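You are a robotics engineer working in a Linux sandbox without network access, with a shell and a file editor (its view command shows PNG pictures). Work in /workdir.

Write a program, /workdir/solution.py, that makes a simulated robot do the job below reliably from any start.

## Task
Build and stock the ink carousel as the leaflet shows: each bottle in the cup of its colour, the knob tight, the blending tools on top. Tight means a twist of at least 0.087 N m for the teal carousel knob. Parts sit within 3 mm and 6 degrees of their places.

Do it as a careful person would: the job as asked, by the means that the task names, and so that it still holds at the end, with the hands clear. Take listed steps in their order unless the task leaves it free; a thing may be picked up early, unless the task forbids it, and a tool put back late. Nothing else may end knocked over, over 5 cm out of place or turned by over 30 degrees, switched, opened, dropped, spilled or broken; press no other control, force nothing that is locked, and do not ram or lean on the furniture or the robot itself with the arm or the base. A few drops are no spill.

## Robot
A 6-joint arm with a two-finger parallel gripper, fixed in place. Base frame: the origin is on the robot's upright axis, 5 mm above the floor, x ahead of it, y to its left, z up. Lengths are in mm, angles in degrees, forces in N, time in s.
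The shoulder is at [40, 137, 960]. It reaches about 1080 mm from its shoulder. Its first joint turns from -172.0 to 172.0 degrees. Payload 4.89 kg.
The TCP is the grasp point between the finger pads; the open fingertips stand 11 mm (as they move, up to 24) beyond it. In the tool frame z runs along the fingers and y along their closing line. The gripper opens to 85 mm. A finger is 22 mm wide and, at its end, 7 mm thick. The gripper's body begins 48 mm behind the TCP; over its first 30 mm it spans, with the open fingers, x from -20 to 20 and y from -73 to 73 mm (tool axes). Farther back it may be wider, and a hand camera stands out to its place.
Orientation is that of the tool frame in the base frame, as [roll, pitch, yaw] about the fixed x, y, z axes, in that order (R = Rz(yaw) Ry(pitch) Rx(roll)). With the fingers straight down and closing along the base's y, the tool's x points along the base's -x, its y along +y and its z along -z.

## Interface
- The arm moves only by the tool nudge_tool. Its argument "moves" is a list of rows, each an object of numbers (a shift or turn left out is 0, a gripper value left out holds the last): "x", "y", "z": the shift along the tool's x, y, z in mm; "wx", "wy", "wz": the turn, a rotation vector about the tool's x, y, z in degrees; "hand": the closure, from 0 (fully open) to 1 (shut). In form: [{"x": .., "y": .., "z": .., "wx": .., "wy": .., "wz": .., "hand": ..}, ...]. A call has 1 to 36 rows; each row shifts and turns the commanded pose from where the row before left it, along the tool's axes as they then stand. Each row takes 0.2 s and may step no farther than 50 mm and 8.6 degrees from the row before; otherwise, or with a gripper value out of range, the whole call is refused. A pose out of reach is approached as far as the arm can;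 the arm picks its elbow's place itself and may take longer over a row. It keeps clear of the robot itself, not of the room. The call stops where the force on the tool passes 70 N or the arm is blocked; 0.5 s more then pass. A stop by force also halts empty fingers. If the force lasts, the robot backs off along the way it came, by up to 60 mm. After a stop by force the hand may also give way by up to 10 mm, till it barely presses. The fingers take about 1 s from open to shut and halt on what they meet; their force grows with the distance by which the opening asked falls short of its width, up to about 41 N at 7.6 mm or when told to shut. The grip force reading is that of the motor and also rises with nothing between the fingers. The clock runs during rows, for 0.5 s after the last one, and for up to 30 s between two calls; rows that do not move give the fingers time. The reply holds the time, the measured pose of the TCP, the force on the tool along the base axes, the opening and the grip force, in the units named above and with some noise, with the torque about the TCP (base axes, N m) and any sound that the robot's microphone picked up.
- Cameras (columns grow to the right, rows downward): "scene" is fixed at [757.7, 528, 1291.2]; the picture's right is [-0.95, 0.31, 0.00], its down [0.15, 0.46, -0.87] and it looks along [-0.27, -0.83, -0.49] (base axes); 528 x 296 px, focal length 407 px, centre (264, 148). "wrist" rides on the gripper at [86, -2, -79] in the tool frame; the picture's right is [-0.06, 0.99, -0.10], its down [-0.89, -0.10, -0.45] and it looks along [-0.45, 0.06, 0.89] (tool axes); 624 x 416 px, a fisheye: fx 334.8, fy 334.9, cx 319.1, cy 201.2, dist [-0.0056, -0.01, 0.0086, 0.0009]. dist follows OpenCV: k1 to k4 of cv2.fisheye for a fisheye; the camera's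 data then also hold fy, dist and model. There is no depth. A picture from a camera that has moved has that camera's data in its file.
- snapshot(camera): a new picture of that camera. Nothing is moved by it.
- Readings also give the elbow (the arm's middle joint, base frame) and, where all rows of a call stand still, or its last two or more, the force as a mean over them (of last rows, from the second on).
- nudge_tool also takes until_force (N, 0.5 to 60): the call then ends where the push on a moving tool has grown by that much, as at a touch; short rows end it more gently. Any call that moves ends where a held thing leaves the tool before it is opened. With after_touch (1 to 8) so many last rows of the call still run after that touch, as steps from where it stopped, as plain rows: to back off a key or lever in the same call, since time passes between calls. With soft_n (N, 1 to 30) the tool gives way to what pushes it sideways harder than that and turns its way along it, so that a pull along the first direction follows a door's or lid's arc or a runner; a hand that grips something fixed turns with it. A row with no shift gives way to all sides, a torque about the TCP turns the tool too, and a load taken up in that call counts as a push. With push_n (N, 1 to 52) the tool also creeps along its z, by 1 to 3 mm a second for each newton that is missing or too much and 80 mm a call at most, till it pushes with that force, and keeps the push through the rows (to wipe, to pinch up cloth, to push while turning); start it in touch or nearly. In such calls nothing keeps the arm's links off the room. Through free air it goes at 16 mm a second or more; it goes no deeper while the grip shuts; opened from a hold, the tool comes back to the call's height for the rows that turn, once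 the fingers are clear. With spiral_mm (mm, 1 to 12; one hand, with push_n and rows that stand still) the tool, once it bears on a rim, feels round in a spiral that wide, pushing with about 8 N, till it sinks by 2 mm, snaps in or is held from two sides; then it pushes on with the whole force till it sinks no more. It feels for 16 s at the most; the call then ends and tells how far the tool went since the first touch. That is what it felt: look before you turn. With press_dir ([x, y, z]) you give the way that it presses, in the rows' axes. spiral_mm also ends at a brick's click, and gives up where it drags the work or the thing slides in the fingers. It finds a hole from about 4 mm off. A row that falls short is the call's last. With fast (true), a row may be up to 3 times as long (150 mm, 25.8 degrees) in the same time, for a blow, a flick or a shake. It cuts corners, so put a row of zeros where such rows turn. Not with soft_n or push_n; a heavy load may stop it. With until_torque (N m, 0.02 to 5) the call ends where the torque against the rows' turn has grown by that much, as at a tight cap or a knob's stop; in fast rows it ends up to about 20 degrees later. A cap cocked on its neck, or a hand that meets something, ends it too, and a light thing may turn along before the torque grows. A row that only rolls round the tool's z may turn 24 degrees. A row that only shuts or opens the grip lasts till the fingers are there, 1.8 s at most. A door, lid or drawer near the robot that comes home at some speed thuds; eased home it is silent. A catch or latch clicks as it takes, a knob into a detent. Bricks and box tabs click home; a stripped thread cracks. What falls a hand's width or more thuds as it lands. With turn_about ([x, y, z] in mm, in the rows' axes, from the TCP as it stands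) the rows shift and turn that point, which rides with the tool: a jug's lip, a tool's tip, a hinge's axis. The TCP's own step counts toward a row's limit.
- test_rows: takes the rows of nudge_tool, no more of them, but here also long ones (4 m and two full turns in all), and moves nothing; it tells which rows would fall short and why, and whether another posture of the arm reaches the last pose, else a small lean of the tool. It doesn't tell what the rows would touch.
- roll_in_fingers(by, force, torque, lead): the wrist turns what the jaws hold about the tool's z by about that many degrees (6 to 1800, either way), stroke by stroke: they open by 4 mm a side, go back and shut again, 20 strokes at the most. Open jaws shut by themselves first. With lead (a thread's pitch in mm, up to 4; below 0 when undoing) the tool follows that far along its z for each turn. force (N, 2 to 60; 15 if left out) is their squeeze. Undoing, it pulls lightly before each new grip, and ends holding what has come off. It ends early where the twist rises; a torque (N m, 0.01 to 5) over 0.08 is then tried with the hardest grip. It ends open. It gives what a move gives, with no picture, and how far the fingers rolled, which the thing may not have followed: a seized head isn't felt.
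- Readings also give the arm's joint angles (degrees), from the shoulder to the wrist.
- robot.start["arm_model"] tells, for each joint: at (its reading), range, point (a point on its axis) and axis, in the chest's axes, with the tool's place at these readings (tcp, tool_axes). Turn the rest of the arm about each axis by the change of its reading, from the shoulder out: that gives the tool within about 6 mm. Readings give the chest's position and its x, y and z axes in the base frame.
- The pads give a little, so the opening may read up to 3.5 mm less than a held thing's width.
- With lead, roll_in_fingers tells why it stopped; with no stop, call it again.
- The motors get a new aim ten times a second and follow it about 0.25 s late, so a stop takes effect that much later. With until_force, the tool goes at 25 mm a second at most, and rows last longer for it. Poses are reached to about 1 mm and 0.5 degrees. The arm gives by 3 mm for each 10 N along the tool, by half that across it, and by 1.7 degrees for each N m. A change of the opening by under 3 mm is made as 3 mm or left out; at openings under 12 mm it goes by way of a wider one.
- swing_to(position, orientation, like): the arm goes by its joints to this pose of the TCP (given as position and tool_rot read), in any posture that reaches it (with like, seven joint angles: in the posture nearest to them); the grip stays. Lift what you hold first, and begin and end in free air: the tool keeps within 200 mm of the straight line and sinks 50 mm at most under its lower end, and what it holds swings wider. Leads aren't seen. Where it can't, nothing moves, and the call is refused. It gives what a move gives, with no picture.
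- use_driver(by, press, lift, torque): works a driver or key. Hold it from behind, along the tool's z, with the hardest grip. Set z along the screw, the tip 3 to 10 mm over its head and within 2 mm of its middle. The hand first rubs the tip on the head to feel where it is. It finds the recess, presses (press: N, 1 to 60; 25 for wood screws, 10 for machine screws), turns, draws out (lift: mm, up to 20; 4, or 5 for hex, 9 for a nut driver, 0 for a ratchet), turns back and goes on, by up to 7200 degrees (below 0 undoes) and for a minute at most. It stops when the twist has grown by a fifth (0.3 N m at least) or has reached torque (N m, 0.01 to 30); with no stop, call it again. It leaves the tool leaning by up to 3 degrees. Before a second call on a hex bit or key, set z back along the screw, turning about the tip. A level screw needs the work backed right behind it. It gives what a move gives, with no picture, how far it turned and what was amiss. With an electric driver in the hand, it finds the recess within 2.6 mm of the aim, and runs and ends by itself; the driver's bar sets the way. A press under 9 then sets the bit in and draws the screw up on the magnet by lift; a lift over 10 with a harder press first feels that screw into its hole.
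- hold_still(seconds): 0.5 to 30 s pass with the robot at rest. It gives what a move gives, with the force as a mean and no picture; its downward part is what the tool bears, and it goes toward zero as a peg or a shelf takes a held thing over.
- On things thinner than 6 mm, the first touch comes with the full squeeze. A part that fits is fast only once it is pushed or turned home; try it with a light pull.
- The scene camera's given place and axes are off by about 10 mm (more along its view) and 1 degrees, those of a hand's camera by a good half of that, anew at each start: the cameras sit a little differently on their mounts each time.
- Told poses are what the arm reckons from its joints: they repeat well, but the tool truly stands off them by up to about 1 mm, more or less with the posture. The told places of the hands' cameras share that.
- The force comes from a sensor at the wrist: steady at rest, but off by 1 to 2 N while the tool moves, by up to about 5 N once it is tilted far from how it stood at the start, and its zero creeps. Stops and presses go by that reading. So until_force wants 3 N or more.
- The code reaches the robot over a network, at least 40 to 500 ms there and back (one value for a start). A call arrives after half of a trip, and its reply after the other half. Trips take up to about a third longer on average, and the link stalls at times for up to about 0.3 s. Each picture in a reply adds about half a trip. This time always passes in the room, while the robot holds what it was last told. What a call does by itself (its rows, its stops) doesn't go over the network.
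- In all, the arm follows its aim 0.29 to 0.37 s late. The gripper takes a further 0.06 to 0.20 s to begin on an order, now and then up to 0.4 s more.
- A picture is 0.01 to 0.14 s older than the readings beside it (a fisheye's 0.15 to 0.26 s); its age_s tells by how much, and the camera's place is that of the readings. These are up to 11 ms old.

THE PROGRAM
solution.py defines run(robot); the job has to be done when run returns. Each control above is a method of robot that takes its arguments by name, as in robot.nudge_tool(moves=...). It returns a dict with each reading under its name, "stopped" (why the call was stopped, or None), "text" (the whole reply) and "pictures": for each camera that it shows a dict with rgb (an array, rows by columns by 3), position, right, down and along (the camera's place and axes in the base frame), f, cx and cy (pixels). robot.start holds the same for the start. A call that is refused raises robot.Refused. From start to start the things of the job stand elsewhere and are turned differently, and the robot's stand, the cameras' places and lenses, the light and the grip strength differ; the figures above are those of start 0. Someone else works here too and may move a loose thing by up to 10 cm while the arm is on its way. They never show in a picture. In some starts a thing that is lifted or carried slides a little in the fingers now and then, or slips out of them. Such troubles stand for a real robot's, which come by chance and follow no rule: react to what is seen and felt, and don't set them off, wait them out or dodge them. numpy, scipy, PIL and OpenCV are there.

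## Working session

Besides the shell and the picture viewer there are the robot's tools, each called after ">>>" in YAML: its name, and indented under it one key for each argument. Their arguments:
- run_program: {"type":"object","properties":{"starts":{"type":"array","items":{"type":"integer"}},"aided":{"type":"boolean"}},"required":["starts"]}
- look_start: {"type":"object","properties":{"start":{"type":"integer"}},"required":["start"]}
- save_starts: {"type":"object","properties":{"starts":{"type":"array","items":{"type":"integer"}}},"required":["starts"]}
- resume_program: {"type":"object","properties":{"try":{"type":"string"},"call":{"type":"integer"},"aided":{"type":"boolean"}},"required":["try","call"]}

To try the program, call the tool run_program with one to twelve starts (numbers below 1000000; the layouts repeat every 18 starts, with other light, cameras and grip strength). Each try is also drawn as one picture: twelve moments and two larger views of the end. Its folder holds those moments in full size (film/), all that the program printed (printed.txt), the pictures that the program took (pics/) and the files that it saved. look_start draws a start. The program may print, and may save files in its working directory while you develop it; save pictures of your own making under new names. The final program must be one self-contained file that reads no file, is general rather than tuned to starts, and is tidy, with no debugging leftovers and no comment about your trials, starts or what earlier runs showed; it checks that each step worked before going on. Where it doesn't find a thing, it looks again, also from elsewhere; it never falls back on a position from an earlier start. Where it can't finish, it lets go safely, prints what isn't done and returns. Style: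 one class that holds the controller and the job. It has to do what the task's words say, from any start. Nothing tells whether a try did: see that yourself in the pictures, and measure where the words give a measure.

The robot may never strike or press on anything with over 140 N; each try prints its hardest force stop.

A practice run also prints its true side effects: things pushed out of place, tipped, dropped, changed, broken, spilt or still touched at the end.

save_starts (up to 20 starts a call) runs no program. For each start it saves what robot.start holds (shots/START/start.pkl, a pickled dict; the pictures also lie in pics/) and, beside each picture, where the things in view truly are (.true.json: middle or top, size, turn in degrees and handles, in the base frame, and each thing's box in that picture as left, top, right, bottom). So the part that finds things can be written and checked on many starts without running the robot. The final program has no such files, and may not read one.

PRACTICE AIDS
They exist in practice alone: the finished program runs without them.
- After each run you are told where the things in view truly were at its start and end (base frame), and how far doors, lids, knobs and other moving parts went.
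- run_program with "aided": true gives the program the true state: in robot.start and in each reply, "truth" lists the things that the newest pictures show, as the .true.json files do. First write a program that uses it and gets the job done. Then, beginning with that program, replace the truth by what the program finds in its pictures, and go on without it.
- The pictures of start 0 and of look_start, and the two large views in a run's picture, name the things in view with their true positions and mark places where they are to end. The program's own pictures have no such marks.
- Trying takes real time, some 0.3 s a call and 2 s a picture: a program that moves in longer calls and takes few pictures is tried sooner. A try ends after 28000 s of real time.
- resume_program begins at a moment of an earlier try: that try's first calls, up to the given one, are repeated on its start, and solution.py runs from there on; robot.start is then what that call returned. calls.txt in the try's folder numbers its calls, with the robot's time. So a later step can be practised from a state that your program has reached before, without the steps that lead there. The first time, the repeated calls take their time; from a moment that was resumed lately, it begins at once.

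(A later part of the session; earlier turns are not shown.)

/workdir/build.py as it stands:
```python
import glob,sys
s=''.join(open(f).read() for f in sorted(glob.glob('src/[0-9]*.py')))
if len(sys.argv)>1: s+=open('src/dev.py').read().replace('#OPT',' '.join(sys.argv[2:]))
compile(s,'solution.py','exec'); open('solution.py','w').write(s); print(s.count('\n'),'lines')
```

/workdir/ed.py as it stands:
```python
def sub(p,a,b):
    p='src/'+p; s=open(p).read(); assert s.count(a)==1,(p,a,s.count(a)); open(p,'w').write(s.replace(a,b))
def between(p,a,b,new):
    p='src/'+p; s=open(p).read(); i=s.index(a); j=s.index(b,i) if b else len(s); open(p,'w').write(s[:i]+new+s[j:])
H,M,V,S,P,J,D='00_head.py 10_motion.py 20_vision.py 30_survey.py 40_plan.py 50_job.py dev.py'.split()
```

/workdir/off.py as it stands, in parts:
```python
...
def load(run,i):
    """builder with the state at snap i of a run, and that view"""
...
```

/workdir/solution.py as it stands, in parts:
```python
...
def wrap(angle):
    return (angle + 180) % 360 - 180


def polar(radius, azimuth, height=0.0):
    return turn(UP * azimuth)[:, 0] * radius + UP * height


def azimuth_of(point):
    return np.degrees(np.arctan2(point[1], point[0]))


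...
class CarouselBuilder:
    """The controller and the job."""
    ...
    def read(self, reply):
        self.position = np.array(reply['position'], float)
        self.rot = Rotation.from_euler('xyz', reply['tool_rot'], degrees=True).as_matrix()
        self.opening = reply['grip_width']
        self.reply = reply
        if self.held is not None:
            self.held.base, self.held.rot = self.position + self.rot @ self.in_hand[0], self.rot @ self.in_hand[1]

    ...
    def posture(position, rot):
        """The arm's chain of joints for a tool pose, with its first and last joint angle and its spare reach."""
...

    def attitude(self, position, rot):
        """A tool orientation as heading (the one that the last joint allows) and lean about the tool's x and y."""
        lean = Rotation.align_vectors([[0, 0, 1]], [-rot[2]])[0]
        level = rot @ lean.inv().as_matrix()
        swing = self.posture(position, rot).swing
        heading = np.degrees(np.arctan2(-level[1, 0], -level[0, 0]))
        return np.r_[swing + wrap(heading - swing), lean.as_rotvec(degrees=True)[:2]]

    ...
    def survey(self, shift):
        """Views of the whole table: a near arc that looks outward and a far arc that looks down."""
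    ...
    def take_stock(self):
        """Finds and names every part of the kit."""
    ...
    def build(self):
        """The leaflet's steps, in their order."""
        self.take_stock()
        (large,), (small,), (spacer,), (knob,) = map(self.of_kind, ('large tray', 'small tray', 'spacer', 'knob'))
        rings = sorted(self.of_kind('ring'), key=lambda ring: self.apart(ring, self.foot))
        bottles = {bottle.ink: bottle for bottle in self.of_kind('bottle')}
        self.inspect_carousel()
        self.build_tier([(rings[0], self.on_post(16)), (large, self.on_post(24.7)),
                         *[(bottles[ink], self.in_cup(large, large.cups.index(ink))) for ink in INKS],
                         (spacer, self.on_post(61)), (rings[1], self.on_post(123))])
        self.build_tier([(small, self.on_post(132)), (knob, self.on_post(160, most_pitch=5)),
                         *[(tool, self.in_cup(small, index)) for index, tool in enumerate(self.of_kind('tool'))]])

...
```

```bash
cd /workdir && cat src/dev.py | head -70; python - <<'E'
import json
for s in (129,111,3):
    t=json.load(open('shots/%d/pics/000_scene.true.json'%s))
    t=t if isinstance(t,list) else t.get('things',t)
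    print(s,[ (x.get('name'),x.get('middle') or x.get('top'),x.get('size')) for x in t if not any(k in x.get('name','') for k in ('bottle','tool','ring'))])
E
```

```text
import pickle, time, traceback, copy
np.set_printoptions(suppress=True, precision=1, linewidth=250)
DROP={}; LATE=16; SKIP=(); JAM=0; PUSH=(); OFF=0
#OPT
def log(*a): print(*a, file=open('log.txt', 'a'))
SK=('clock','position','tool_rot','force','mean force','torque','grip_width','grasp_force','elbow','chest position','chest axes','joint angles',"joints allow a turn about the tool's z of")
class Dev(CarouselBuilder):
    def __init__(s, robot):
        s.rng=np.random.default_rng(int(abs(robot.start['position'][0])*10)); s.pics=[]; s.truth=robot.start.get('truth',[]); super().__init__(robot)
    def tr(s,part):
        T=[t for t in s.truth if part.kind.split()[0] in t['name'] and part.name.split()[0] in t['name']]
        if not T: return ''
        t=min(T,key=lambda t:np.linalg.norm(s.middle(part)-t['centre']))
        return 'err %s tilt %s'%(s.middle(part)-t['centre'],t['tilt'])
    def snap(s):
        rep=s.robot.snapshot(camera='wrist'); c=rep['pictures']['wrist']; s.truth=rep.get('truth',[])
        s.pics.append(dict(c,rgb=None,p=s.position,R=s.rot,w=s.opening,state=(s.mount,s.table,s.scale,copy.deepcopy(s.parts)),held=[i for i,p in enumerate(s.parts) if p is s.held],truth=s.truth,by=traceback.extract_stack()[-2].name))
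        return s.make_view(c,s.position,s.rot,s.opening)
    def nudge(s,rows,**o):
        r=super().nudge(rows,**o)
        extra=[l[:200].replace("the force on the tool changed by as much as was asked; the commanded pose now lies on the row's line, as far along as the tool got",'FORCE') for l in s.reply['text'].split('\n') if l.split(':')[0] not in SK]
        if extra or 'until_torque' in o or len(rows)==1: log('      .',s.reply['clock'],s.position,'F',s.reply['force'],'T',s.reply['torque'][2],'w',s.opening,'j6',s.reply['joint angles'][-1],extra)
        if 'until_torque' in o:
            s.strokes+=1
            if s.strokes==JAM: return False
        return r
    def reachable(s,w):
        r=super().reachable(w)
        if not r:
            rows=s.rows_through(w,130,44)
            log('    unreachable',w[-1][0],s.attitude(*w[-1]),len(rows),s.robot.test_rows(moves=rows[:36])['text'][:170])
        return r
    def take_stock(s):
        super().take_stock(); log('stock mount',s.mount,'table %.1f scale %.4f'%(s.table,s.scale),[(t['foot_top_z'],t['size']) for t in s.truth[:1]],s.tr(s.foot))
    def plan(s,part,seat,*a):
        t=time.process_time(); r=super().plan(part,seat,*a)
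        if s.quiet: return r
        log('PLAN',part.name,part.base,'r%.0f'%np.hypot(*part.base[:2]),'->',s.seat_place(seat,part.kind,np.eye(3)),'aside'*(not seat.carrier.mounted),r and [s.attitude(part.base,r[0])[[0,2]],s.attitude(s.foot.base,r[1])[[0,2]]],'%.1fs'%(time.process_time()-t),'pic',len(s.pics),'t',s.reply['clock']); return r
    def refit(s,group,views,*a,**k):
        r=super().refit(group,views,*a,**k); by=traceback.extract_stack()[-2].name
        if by!='review': log('    refit',by,group[0].name,len(views),r,'sup %.2f %.0f'%s.support(group[0],views[:1],s.others(group[0])),s.tr(group[0]))
        return r
    def check_hold(s,view):
        p=s.held; a=s.support(p,[view]); b=p.base; r=super().check_hold(view); log('    hold',r,'w',s.opening,'sup %.2f %.0f'%a,s.tr(p),'pic',len(s.pics)-1,'' if b is p.base else 'NOTE slid %s'%(p.base-b)); return r
    def plan_push(s,part):
        t=time.process_time(); r=super().plan_push(part); log('NOTE push',part.name,s.middle(part),r and (r[0],s.attitude(r[0],r[1]),r[2]),'%.1fs'%(time.process_time()-t)); return r
    def bring(s,seat,rot):
        p=s.held
        if DROP and not hasattr(p,'dropped') and s.rng.random()<DROP.get(p.kind,0):
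            p.dropped=True; rows=s.rows_through(s.way_to(*s.hover(seat,rot,seat.entry*s.scale+7))[:-2],30)
            k=int(s.rng.integers(2,min(len(rows),LATE)+1)); w=s.opening; rows=rows[:k]; rows[max(k-2,0)]['hand']=1-(w+7)/85.2
            s.nudge(rows); s.set_opening(w-7); log('NOTE drop',p.name,p.base,'k',k,'from post %.0f'%s.apart(p,s.foot)); return s.holding()
        p.dropped=True
        return super().bring(seat,rot)
    def build_tier(s,steps):
        super().build_tier([x for x in steps if x[0].name.split()[0] not in SKIP])
    def read(s,r):
        super().read(r)
        if 'rolled' in r.get('text',''): log('NOTE roll',[l[:300] for l in r['text'].split('\n') if l.split(':')[0] not in SK],s.position,s.opening)
    def steady_force(s):
        f=super().steady_force(); log('      steady',f,'mean force' in s.reply,s.position); return f
    def check_stock(s):
        super().check_stock(); log('stock check',[p.name for p in s.parts if p.lost])
    def blocker(s,part,seats):
        t=time.process_time(); s.quiet=True; r=super().blocker(part,seats); s.quiet=False; log('NOTE blocker',r and r.name,'%.0fs'%(time.process_time()-t)); return r
    quiet=False; strokes=0
    def tighten(s,idle):
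        if s.strokes==JAM: log('NOTE jam'); return True
        r=super().tighten(idle); log('NOTE tighten',r,'%.2f'%(s.twist()-idle),'above %.1f'%(s.held.base-s.seat_place(s.held.seat))[2]); return r
    def install(s,part):
129 [('carousel foot', None, [131.0, 131.0, 166.0]), ('large carousel tray', None, [164.0, 164.0, 35.0]), ('black spacer tube', None, [25.0, 25.0, 60.0]), ('small carousel tray', None, [127.0, 127.0, 27.0])]
111 [('carousel foot', None, [131.0, 131.0, 166.0]), ('large carousel tray', None, [164.0, 164.0, 35.0]), ('black spacer tube', None, [25.0, 25.0, 60.0]), ('small carousel tray', None, [127.0, 127.0, 27.0])]
3 [('carousel foot', None, [131.0, 131.0, 166.0]), ('large carousel tray', None, [164.0, 164.0, 35.0]), ('black spacer tube', None, [25.0, 25.0, 60.0]), ('small carousel tray', None, [127.0, 127.0, 27.0])]
```

```bash
cd /workdir && python - <<'E'
from ed import *
sub(M,'''    def attitude(self, position, rot):''','''    def in_posture(self):
        """Whether the arm stands as all plans take it to: elbow up, wrist hanging, in front of the mast."""
        expected, joints = self.posture(self.position, self.rot), self.reply['joint angles']
        return (np.linalg.norm(expected.chain[-1] - self.reply['elbow']) < 50 and abs(expected.roll - joints[6]) < 10
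                and joints[5] > 0 and abs(joints[0]) < 125)

    def swing_to_front(self):
        """Takes the empty hand, high over everything, to the robot's front and into that posture."""
        azimuths = sorted((-60, -30, 0, 30), key=lambda azimuth: abs(azimuth - azimuth_of(self.position)))
        for height, azimuth in product((1200, 1300), azimuths):
            try:
                self.read(self.robot.swing_to(position=polar(560, azimuth, height).tolist(),
                                              orientation=[180, 0, wrap(azimuth + 180)],
                                              like=[azimuth - 15, 0, 0, 85, 85, 90, -15]))
            except self.robot.Refused:
                continue
            if self.in_posture():
                return
            if self.reply['stopped']:
                break
        raise RuntimeError('the arm does not get into its working posture')

    def attitude(self, position, rot):''')
sub(J,'''        """The leaflet's steps, in their order."""
        self.take_stock()''','''        """The leaflet's steps, in their order."""
        if not self.in_posture():
            self.swing_to_front()
        self.take_stock()''')
E
python build.py && python - <<'E'
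import pickle,glob,numpy as np,solution as S
from types import SimpleNamespace as R
worst=[]
for k in sorted(int(f.split('/')[1]) for f in glob.glob('shots/*/start.pkl')):
    s=pickle.load(open('shots/%d/start.pkl'%k,'rb'))
    b=S.CarouselBuilder.__new__(S.CarouselBuilder); b.held=None; b.read(s)
    e=b.posture(b.position,b.rot)
    worst.append((round(np.linalg.norm(e.chain[-1]-s['elbow']),1),round(e.roll-s['joint angles'][6],1),k))
    if not b.in_posture(): print(k,worst[-1])
print(sorted(worst)[-3:],sorted(worst,key=lambda w:abs(w[1]))[-3:])
E
cat >> solution.py <<'E'


def run(robot):
    b = CarouselBuilder(robot)
    print(b.in_posture())
    if not b.in_posture() or robot.start['position'][2] < 1000:
        b.swing_to_front()
        print(b.reply['text'])
    v = b.survey(0)
    print(len(v), b.reply['joint angles'])
    raise RuntimeError('experiment only')
E
```

```text
1672 lines
129 (np.float64(292.0), np.float64(-180.0), 129)
[(np.float64(7.6), np.float64(-0.0), 1024), (np.float64(7.6), np.float64(0.0), 1029), (np.float64(292.0), np.float64(-180.0), 129)] [(np.float64(6.8), np.float64(0.1), 1074), (np.float64(6.8), np.float64(-0.1), 1079), (np.float64(292.0), np.float64(-180.0), 129)]
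```

>>> run_program:
  starts: [129,1035,1065,1036,1074]

```text
start 129: the program crashed; ended at 47 s after 37 calls; force stops 0; side effects: none; picture: runs/037_start129/film.png
truly, at the start (base frame, mm): carousel foot middle [209.0, -607.0, 831.0], turned -151.0 degrees; large carousel tray middle [-15.0, -639.0, 765.0], turned -151.0 degrees; black spacer tube middle [392.0, -680.0, 777.0], turned 3.0 degrees; small carousel tray middle [-165.0, -736.0, 761.0], turned 137.0 degrees; brass glide ring middle [342.0, -345.0, 752.0], turned -60.0 degrees; brass glide ring middle [561.0, -494.0, 752.0], turned -61.0 degrees; sealed red ink bottle middle [365.0, -593.0, 782.0], turned -65.0 degrees; sealed orange ink bottle middle [37.0, -787.0, 782.0], turned -166.0 degrees; sealed yellow ink bottle middle [69.0, -952.0, 782.0], turned 167.0 degrees; sealed green ink bottle middle [274.0, -695.0, 782.0], turned 36.0 degrees; sealed teal ink bottle middle [250.0, -742.0, 782.0], turned -40.0 degrees; sealed blue ink bottle middle [484.0, -312.0, 782.0], turned -75.0 degrees; sealed purple ink bottle middle [104.0, -477.0, 782.0], turned -163.0 degrees; sealed pink ink bottle middle [146.0, -780.0, 782.0], turned 61.0 degrees; sealed brown ink bottle middle [374.0, -409.0, 782.0], turned 145.0 degrees; sealed grey ink bottle middle [193.0, -408.0, 782.0], turned -14.0 degrees
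truly, at the end (base frame, mm): carousel foot middle [209.0, -607.0, 831.0], turned -151.0 degrees; large carousel tray middle [-15.0, -639.0, 765.0], turned -151.0 degrees; black spacer tube middle [392.0, -680.0, 777.0], turned 3.0 degrees; small carousel tray middle [-165.0, -736.0, 761.0], turned 137.0 degrees; brass glide ring middle [342.0, -345.0, 752.0], turned -60.0 degrees; brass glide ring middle [561.0, -494.0, 752.0], turned -61.0 degrees; sealed red ink bottle middle [365.0, -593.0, 782.0], turned -65.0 degrees; sealed orange ink bottle middle [37.0, -787.0, 782.0], turned -166.0 degrees; sealed yellow ink bottle middle [69.0, -952.0, 782.0], turned 167.0 degrees; sealed green ink bottle middle [274.0, -695.0, 782.0], turned 36.0 degrees; sealed teal ink bottle middle [250.0, -742.0, 782.0], turned -40.0 degrees; sealed blue ink bottle middle [484.0, -312.0, 782.0], turned -75.0 degrees; sealed purple ink bottle middle [104.0, -477.0, 782.0], turned -163.0 degrees; sealed pink ink bottle middle [146.0, -780.0, 782.0], turned 61.0 degrees; sealed brown ink bottle middle [374.0, -409.0, 782.0], turned 145.0 degrees; sealed grey ink bottle middle [193.0, -408.0, 782.0], turned -14.0 degrees
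False
clock: 5.4
position: [279.9, -484.9, 1199.9]
tool_rot: [-180.0, 0.2, 120.2]
force: [-0.3, 0.4, 0.0]
torque: [-0.04, -0.04, -0.01]
grip_width: 85.2
grasp_force: 0.2
joint angles: [-80.2, 3.6, 0.0, 78.0, 81.8, 89.9, -20.4]
elbow: [71.1, -25.0, 1383.8]
chest position: [-0.2, -0.0, 959.9]
chest axes: [[1.0, 0.0, 0.0], [0.0, 1.0, 0.0], [0.0, 0.0, 1.0]]
12 [-49.5, 32.5, 0.0, 66.5, 113.5, 103.9, -137.4]
Traceback (most recent call last):
  File "solution.py", line 1683, in run
    raise RuntimeError('experiment only')
RuntimeError: experiment only

start 1035: the program crashed; ended at 43 s after 37 calls; force stops 0; side effects: none; picture: runs/037_start1035/film.png
truly, at the start (base frame, mm): carousel foot middle [355.0, -672.0, 828.0], turned -131.0 degrees; large carousel tray middle [174.0, -743.0, 763.0], turned -118.0 degrees; black spacer tube middle [247.0, -842.0, 775.0], turned -96.0 degrees; small carousel tray middle [37.0, -863.0, 759.0], turned 124.0 degrees; brass glide ring middle [584.0, -255.0, 750.0], turned 156.0 degrees; brass glide ring middle [558.0, -440.0, 750.0], turned -43.0 degrees; sealed red ink bottle middle [372.0, -902.0, 780.0], turned -65.0 degrees; sealed orange ink bottle middle [103.0, -982.0, 780.0], turned -98.0 degrees; sealed yellow ink bottle middle [177.0, -910.0, 780.0], turned 38.0 degrees; sealed green ink bottle middle [292.0, -802.0, 780.0], turned -27.0 degrees; sealed teal ink bottle middle [565.0, -384.0, 780.0], turned -122.0 degrees; sealed blue ink bottle middle [371.0, -798.0, 780.0], turned 158.0 degrees; sealed purple ink bottle middle [206.0, -979.0, 780.0], turned -117.0 degrees; sealed pink ink bottle middle [668.0, -543.0, 780.0], turned 52.0 degrees; sealed brown ink bottle middle [719.0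, -430.0, 780.0], turned 36.0 degrees; sealed grey ink bottle middle [571.0, -509.0, 780.0], turned 5.0 degrees
truly, at the end (base frame, mm): carousel foot middle [355.0, -672.0, 828.0], turned -131.0 degrees; large carousel tray middle [174.0, -743.0, 763.0], turned -118.0 degrees; black spacer tube middle [247.0, -842.0, 775.0], turned -96.0 degrees; small carousel tray middle [37.0, -863.0, 759.0], turned 124.0 degrees; brass glide ring middle [584.0, -255.0, 750.0], turned 156.0 degrees; brass glide ring middle [558.0, -440.0, 750.0], turned -43.0 degrees; sealed red ink bottle middle [372.0, -902.0, 780.0], turned -65.0 degrees; sealed orange ink bottle middle [103.0, -982.0, 780.0], turned -98.0 degrees; sealed yellow ink bottle middle [177.0, -910.0, 780.0], turned 38.0 degrees; sealed green ink bottle middle [292.0, -802.0, 780.0], turned -27.0 degrees; sealed teal ink bottle middle [565.0, -384.0, 780.0], turned -122.0 degrees; sealed blue ink bottle middle [371.0, -798.0, 780.0], turned 158.0 degrees; sealed purple ink bottle middle [206.0, -979.0, 780.0], turned -117.0 degrees; sealed pink ink bottle middle [668.0, -543.0, 780.0], turned 52.0 degrees; sealed brown ink bottle middle [719.0, -430.0, 780.0], turned 36.0 degrees; sealed grey ink bottle middle [571.0, -509.0, 780.0], turned 5.0 degrees
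True
clock: 2.7
position: [280.3, -484.8, 1200.1]
tool_rot: [-179.9, 0.1, 120.0]
force: [0.3, 1.6, -0.5]
torque: [-0.22, 0.01, 0.0]
grip_width: 85.2
grasp_force: 0.1
joint angles: [-80.1, 3.7, 0.0, 77.8, 81.6, 90.1, -20.1]
elbow: [71.9, -26.2, 1383.9]
chest position: [-0.1, -0.1, 960.0]
chest axes: [[1.0, 0.0001, 0.0], [-0.0001, 1.0, 0.0], [0.0, 0.0, 1.0]]
12 [-23.1, 30.7, 0.0, 69.2, 114.3, 104.2, -135.9]
Traceback (most recent call last):
  File "solution.py", line 1683, in run
    raise RuntimeError('experiment only')
RuntimeError: experiment only

start 1065: the program crashed; ended at 40 s after 36 calls; force stops 0; side effects: none; picture: runs/037_start1065/film.png
truly, at the start (base frame, mm): carousel foot middle [209.0, -607.0, 831.0], turned -151.0 degrees; large carousel tray middle [-15.0, -639.0, 765.0], turned -151.0 degrees; black spacer tube middle [392.0, -680.0, 777.0], turned 3.0 degrees; small carousel tray middle [-165.0, -736.0, 761.0], turned 137.0 degrees; brass glide ring middle [342.0, -345.0, 752.0], turned -60.0 degrees; brass glide ring middle [561.0, -494.0, 752.0], turned -61.0 degrees; sealed red ink bottle middle [365.0, -593.0, 782.0], turned -65.0 degrees; sealed orange ink bottle middle [37.0, -787.0, 782.0], turned -166.0 degrees; sealed yellow ink bottle middle [69.0, -952.0, 782.0], turned 167.0 degrees; sealed green ink bottle middle [274.0, -695.0, 782.0], turned 36.0 degrees; sealed teal ink bottle middle [250.0, -742.0, 782.0], turned -40.0 degrees; sealed blue ink bottle middle [484.0, -312.0, 782.0], turned -75.0 degrees; sealed purple ink bottle middle [104.0, -477.0, 782.0], turned -163.0 degrees; sealed pink ink bottle middle [146.0, -780.0, 782.0], turned 61.0 degrees; sealed brown ink bottle middle [374.0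, -409.0, 782.0], turned 145.0 degrees; sealed grey ink bottle middle [193.0, -408.0, 782.0], turned -14.0 degrees
truly, at the end (base frame, mm): carousel foot middle [209.0, -607.0, 831.0], turned -151.0 degrees; large carousel tray middle [-15.0, -639.0, 765.0], turned -151.0 degrees; black spacer tube middle [392.0, -680.0, 777.0], turned 3.0 degrees; small carousel tray middle [-165.0, -736.0, 761.0], turned 137.0 degrees; brass glide ring middle [342.0, -345.0, 752.0], turned -60.0 degrees; brass glide ring middle [561.0, -494.0, 752.0], turned -61.0 degrees; sealed red ink bottle middle [365.0, -593.0, 782.0], turned -65.0 degrees; sealed orange ink bottle middle [37.0, -787.0, 782.0], turned -166.0 degrees; sealed yellow ink bottle middle [69.0, -952.0, 782.0], turned 167.0 degrees; sealed green ink bottle middle [274.0, -695.0, 782.0], turned 36.0 degrees; sealed teal ink bottle middle [250.0, -742.0, 782.0], turned -40.0 degrees; sealed blue ink bottle middle [484.0, -312.0, 782.0], turned -75.0 degrees; sealed purple ink bottle middle [104.0, -477.0, 782.0], turned -163.0 degrees; sealed pink ink bottle middle [146.0, -780.0, 782.0], turned 61.0 degrees; sealed brown ink bottle middle [374.0, -409.0, 782.0], turned 145.0 degrees; sealed grey ink bottle middle [193.0, -408.0, 782.0], turned -14.0 degrees
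True
12 [-91.9, 38.2, 0.0, 57.3, 110.2, 103.8, -138.9]
Traceback (most recent call last):
  File "solution.py", line 1683, in run
    raise RuntimeError('experiment only')
RuntimeError: experiment only

start 1036: the program crashed; ended at 43 s after 36 calls; force stops 0; side effects: none; picture: runs/037_start1036/film.png
truly, at the start (base frame, mm): carousel foot middle [376.0, -564.0, 824.0], turned -140.0 degrees; large carousel tray middle [182.0, -666.0, 753.0], turned -135.0 degrees; black spacer tube middle [335.0, -926.0, 766.0], turned 129.0 degrees; small carousel tray middle [3.0, -778.0, 749.0], turned -126.0 degrees; brass glide ring middle [704.0, -409.0, 739.0], turned 178.0 degrees; brass glide ring middle [285.0, -478.0, 739.0], turned -138.0 degrees; sealed red ink bottle middle [515.0, -514.0, 772.0], turned -151.0 degrees; sealed orange ink bottle middle [584.0, -366.0, 772.0], turned -35.0 degrees; sealed yellow ink bottle middle [447.0, -661.0, 772.0], turned 99.0 degrees; sealed green ink bottle middle [253.0, -913.0, 772.0], turned 41.0 degrees; sealed teal ink bottle middle [239.0, -514.0, 772.0], turned 90.0 degrees; sealed blue ink bottle middle [317.0, -402.0, 772.0], turned -31.0 degrees; sealed purple ink bottle middle [135.0, -988.0, 772.0], turned -97.0 degrees; sealed pink ink bottle middle [566.0, -215.0, 772.0], turned 67.0 degrees; sealed brown ink bottle middle [493.0, -552.0, 772.0], turned -136.0 degrees; sealed grey ink bottle middle [283.0, -776.0, 772.0], turned 150.0 degrees
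truly, at the end (base frame, mm): carousel foot middle [376.0, -564.0, 824.0], turned -140.0 degrees; large carousel tray middle [182.0, -666.0, 753.0], turned -135.0 degrees; black spacer tube middle [335.0, -926.0, 766.0], turned 129.0 degrees; small carousel tray middle [3.0, -778.0, 749.0], turned -126.0 degrees; brass glide ring middle [704.0, -409.0, 739.0], turned 178.0 degrees; brass glide ring middle [285.0, -478.0, 739.0], turned -138.0 degrees; sealed red ink bottle middle [515.0, -514.0, 772.0], turned -151.0 degrees; sealed orange ink bottle middle [584.0, -366.0, 772.0], turned -35.0 degrees; sealed yellow ink bottle middle [447.0, -661.0, 772.0], turned 99.0 degrees; sealed green ink bottle middle [253.0, -913.0, 772.0], turned 41.0 degrees; sealed teal ink bottle middle [239.0, -514.0, 772.0], turned 90.0 degrees; sealed blue ink bottle middle [317.0, -402.0, 772.0], turned -31.0 degrees; sealed purple ink bottle middle [135.0, -988.0, 772.0], turned -97.0 degrees; sealed pink ink bottle middle [566.0, -215.0, 772.0], turned 67.0 degrees; sealed brown ink bottle middle [493.0, -552.0, 772.0], turned -136.0 degrees; sealed grey ink bottle middle [283.0, -776.0, 772.0], turned 150.0 degrees
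True
12 [-91.9, 38.1, 0.0, 57.2, 110.1, 103.7, -138.5]
Traceback (most recent call last):
  File "solution.py", line 1683, in run
    raise RuntimeError('experiment only')
RuntimeError: experiment only

start 1074: the program crashed; ended at 42 s after 36 calls; force stops 0; side effects: none; picture: runs/037_start1074/film.png
truly, at the start (base frame, mm): carousel foot middle [350.0, -654.0, 811.0], turned 134.0 degrees; large carousel tray middle [-25.0, -755.0, 748.0], turned -145.0 degrees; black spacer tube middle [707.0, -478.0, 760.0], turned -137.0 degrees; small carousel tray middle [175.0, -719.0, 744.0], turned -144.0 degrees; brass glide ring middle [495.0, -561.0, 735.0], turned 172.0 degrees; brass glide ring middle [376.0, -456.0, 735.0], turned 148.0 degrees; sealed red ink bottle middle [400.0, -527.0, 764.0], turned 151.0 degrees; sealed orange ink bottle middle [618.0, -522.0, 764.0], turned 44.0 degrees; sealed yellow ink bottle middle [586.0, -563.0, 764.0], turned -65.0 degrees; sealed green ink bottle middle [142.0, -888.0, 764.0], turned 89.0 degrees; sealed teal ink bottle middle [24.0, -912.0, 764.0], turned 29.0 degrees; sealed blue ink bottle middle [382.0, -786.0, 764.0], turned -34.0 degrees; sealed purple ink bottle middle [213.0, -1009.0, 764.0], turned -43.0 degrees; sealed pink ink bottle middle [698.0, -307.0, 764.0], turned -120.0 degrees; sealed brown ink bottle middle [638.0, -399.0, 764.0], turned 95.0 degrees; sealed grey ink bottle middle [573.0, -684.0, 764.0], turned -41.0 degrees
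truly, at the end (base frame, mm): carousel foot middle [350.0, -654.0, 811.0], turned 134.0 degrees; large carousel tray middle [-25.0, -755.0, 748.0], turned -145.0 degrees; black spacer tube middle [707.0, -478.0, 760.0], turned -137.0 degrees; small carousel tray middle [175.0, -719.0, 744.0], turned -144.0 degrees; brass glide ring middle [495.0, -561.0, 735.0], turned 172.0 degrees; brass glide ring middle [376.0, -456.0, 735.0], turned 148.0 degrees; sealed red ink bottle middle [400.0, -527.0, 764.0], turned 151.0 degrees; sealed orange ink bottle middle [618.0, -522.0, 764.0], turned 44.0 degrees; sealed yellow ink bottle middle [586.0, -563.0, 764.0], turned -65.0 degrees; sealed green ink bottle middle [142.0, -888.0, 764.0], turned 89.0 degrees; sealed teal ink bottle middle [24.0, -912.0, 764.0], turned 29.0 degrees; sealed blue ink bottle middle [382.0, -786.0, 764.0], turned -34.0 degrees; sealed purple ink bottle middle [213.0, -1009.0, 764.0], turned -43.0 degrees; sealed pink ink bottle middle [698.0, -307.0, 764.0], turned -120.0 degrees; sealed brown ink bottle middle [638.0, -399.0, 764.0], turned 95.0 degrees; sealed grey ink bottle middle [573.0, -684.0, 764.0], turned -41.0 degrees
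True
12 [-92.0, 38.1, 0.0, 57.5, 110.1, 103.6, -138.4]
Traceback (most recent call last):
  File "solution.py", line 1683, in run
    raise RuntimeError('experiment only')
RuntimeError: experiment only
```

```bash
cd /workdir && python build.py && md5sum solution.py && cp solution.py final_v6.py && rm -rf src_v6 && cp -r src src_v6 && tail -25 solution.py && awk 'length>120' solution.py | wc -l; python -m pyflakes solution.py 2>&1 | head; grep -n "open(\|pickle\|imwrite\|truth" solution.py
```

```text
1672 lines
e8bb8015a72d3b5918ed774d58ec8f97  solution.py
            self.put_down()
            azimuth = max(azimuth_of(self.position), LAST_AZIMUTH + 20)
            height = self.clear_height() + 120
            way = [(np.r_[self.position[:2], max(self.position[2], height - 60)], self.rot),
                   (polar(520, azimuth, height), pointing(azimuth))]
            if self.reachable(way):
                self.move(way)

    def run(self):
        for action in (self.build, self.stand_back):
            try:
                action()
            except Exception as trouble:
                print('Stopped:', trouble)
        missing = [part.name for part in self.parts if not part.mounted]
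        if not self.carousel():
            print('Not done: nothing has been built.')
        elif missing:
            print('Not done, still to be put in place:', ', '.join(missing))
        else:
            print('The carousel is built and stocked.')


def run(robot):
    CarouselBuilder(robot).run()
0
python3.13: No module named pyflakes
```

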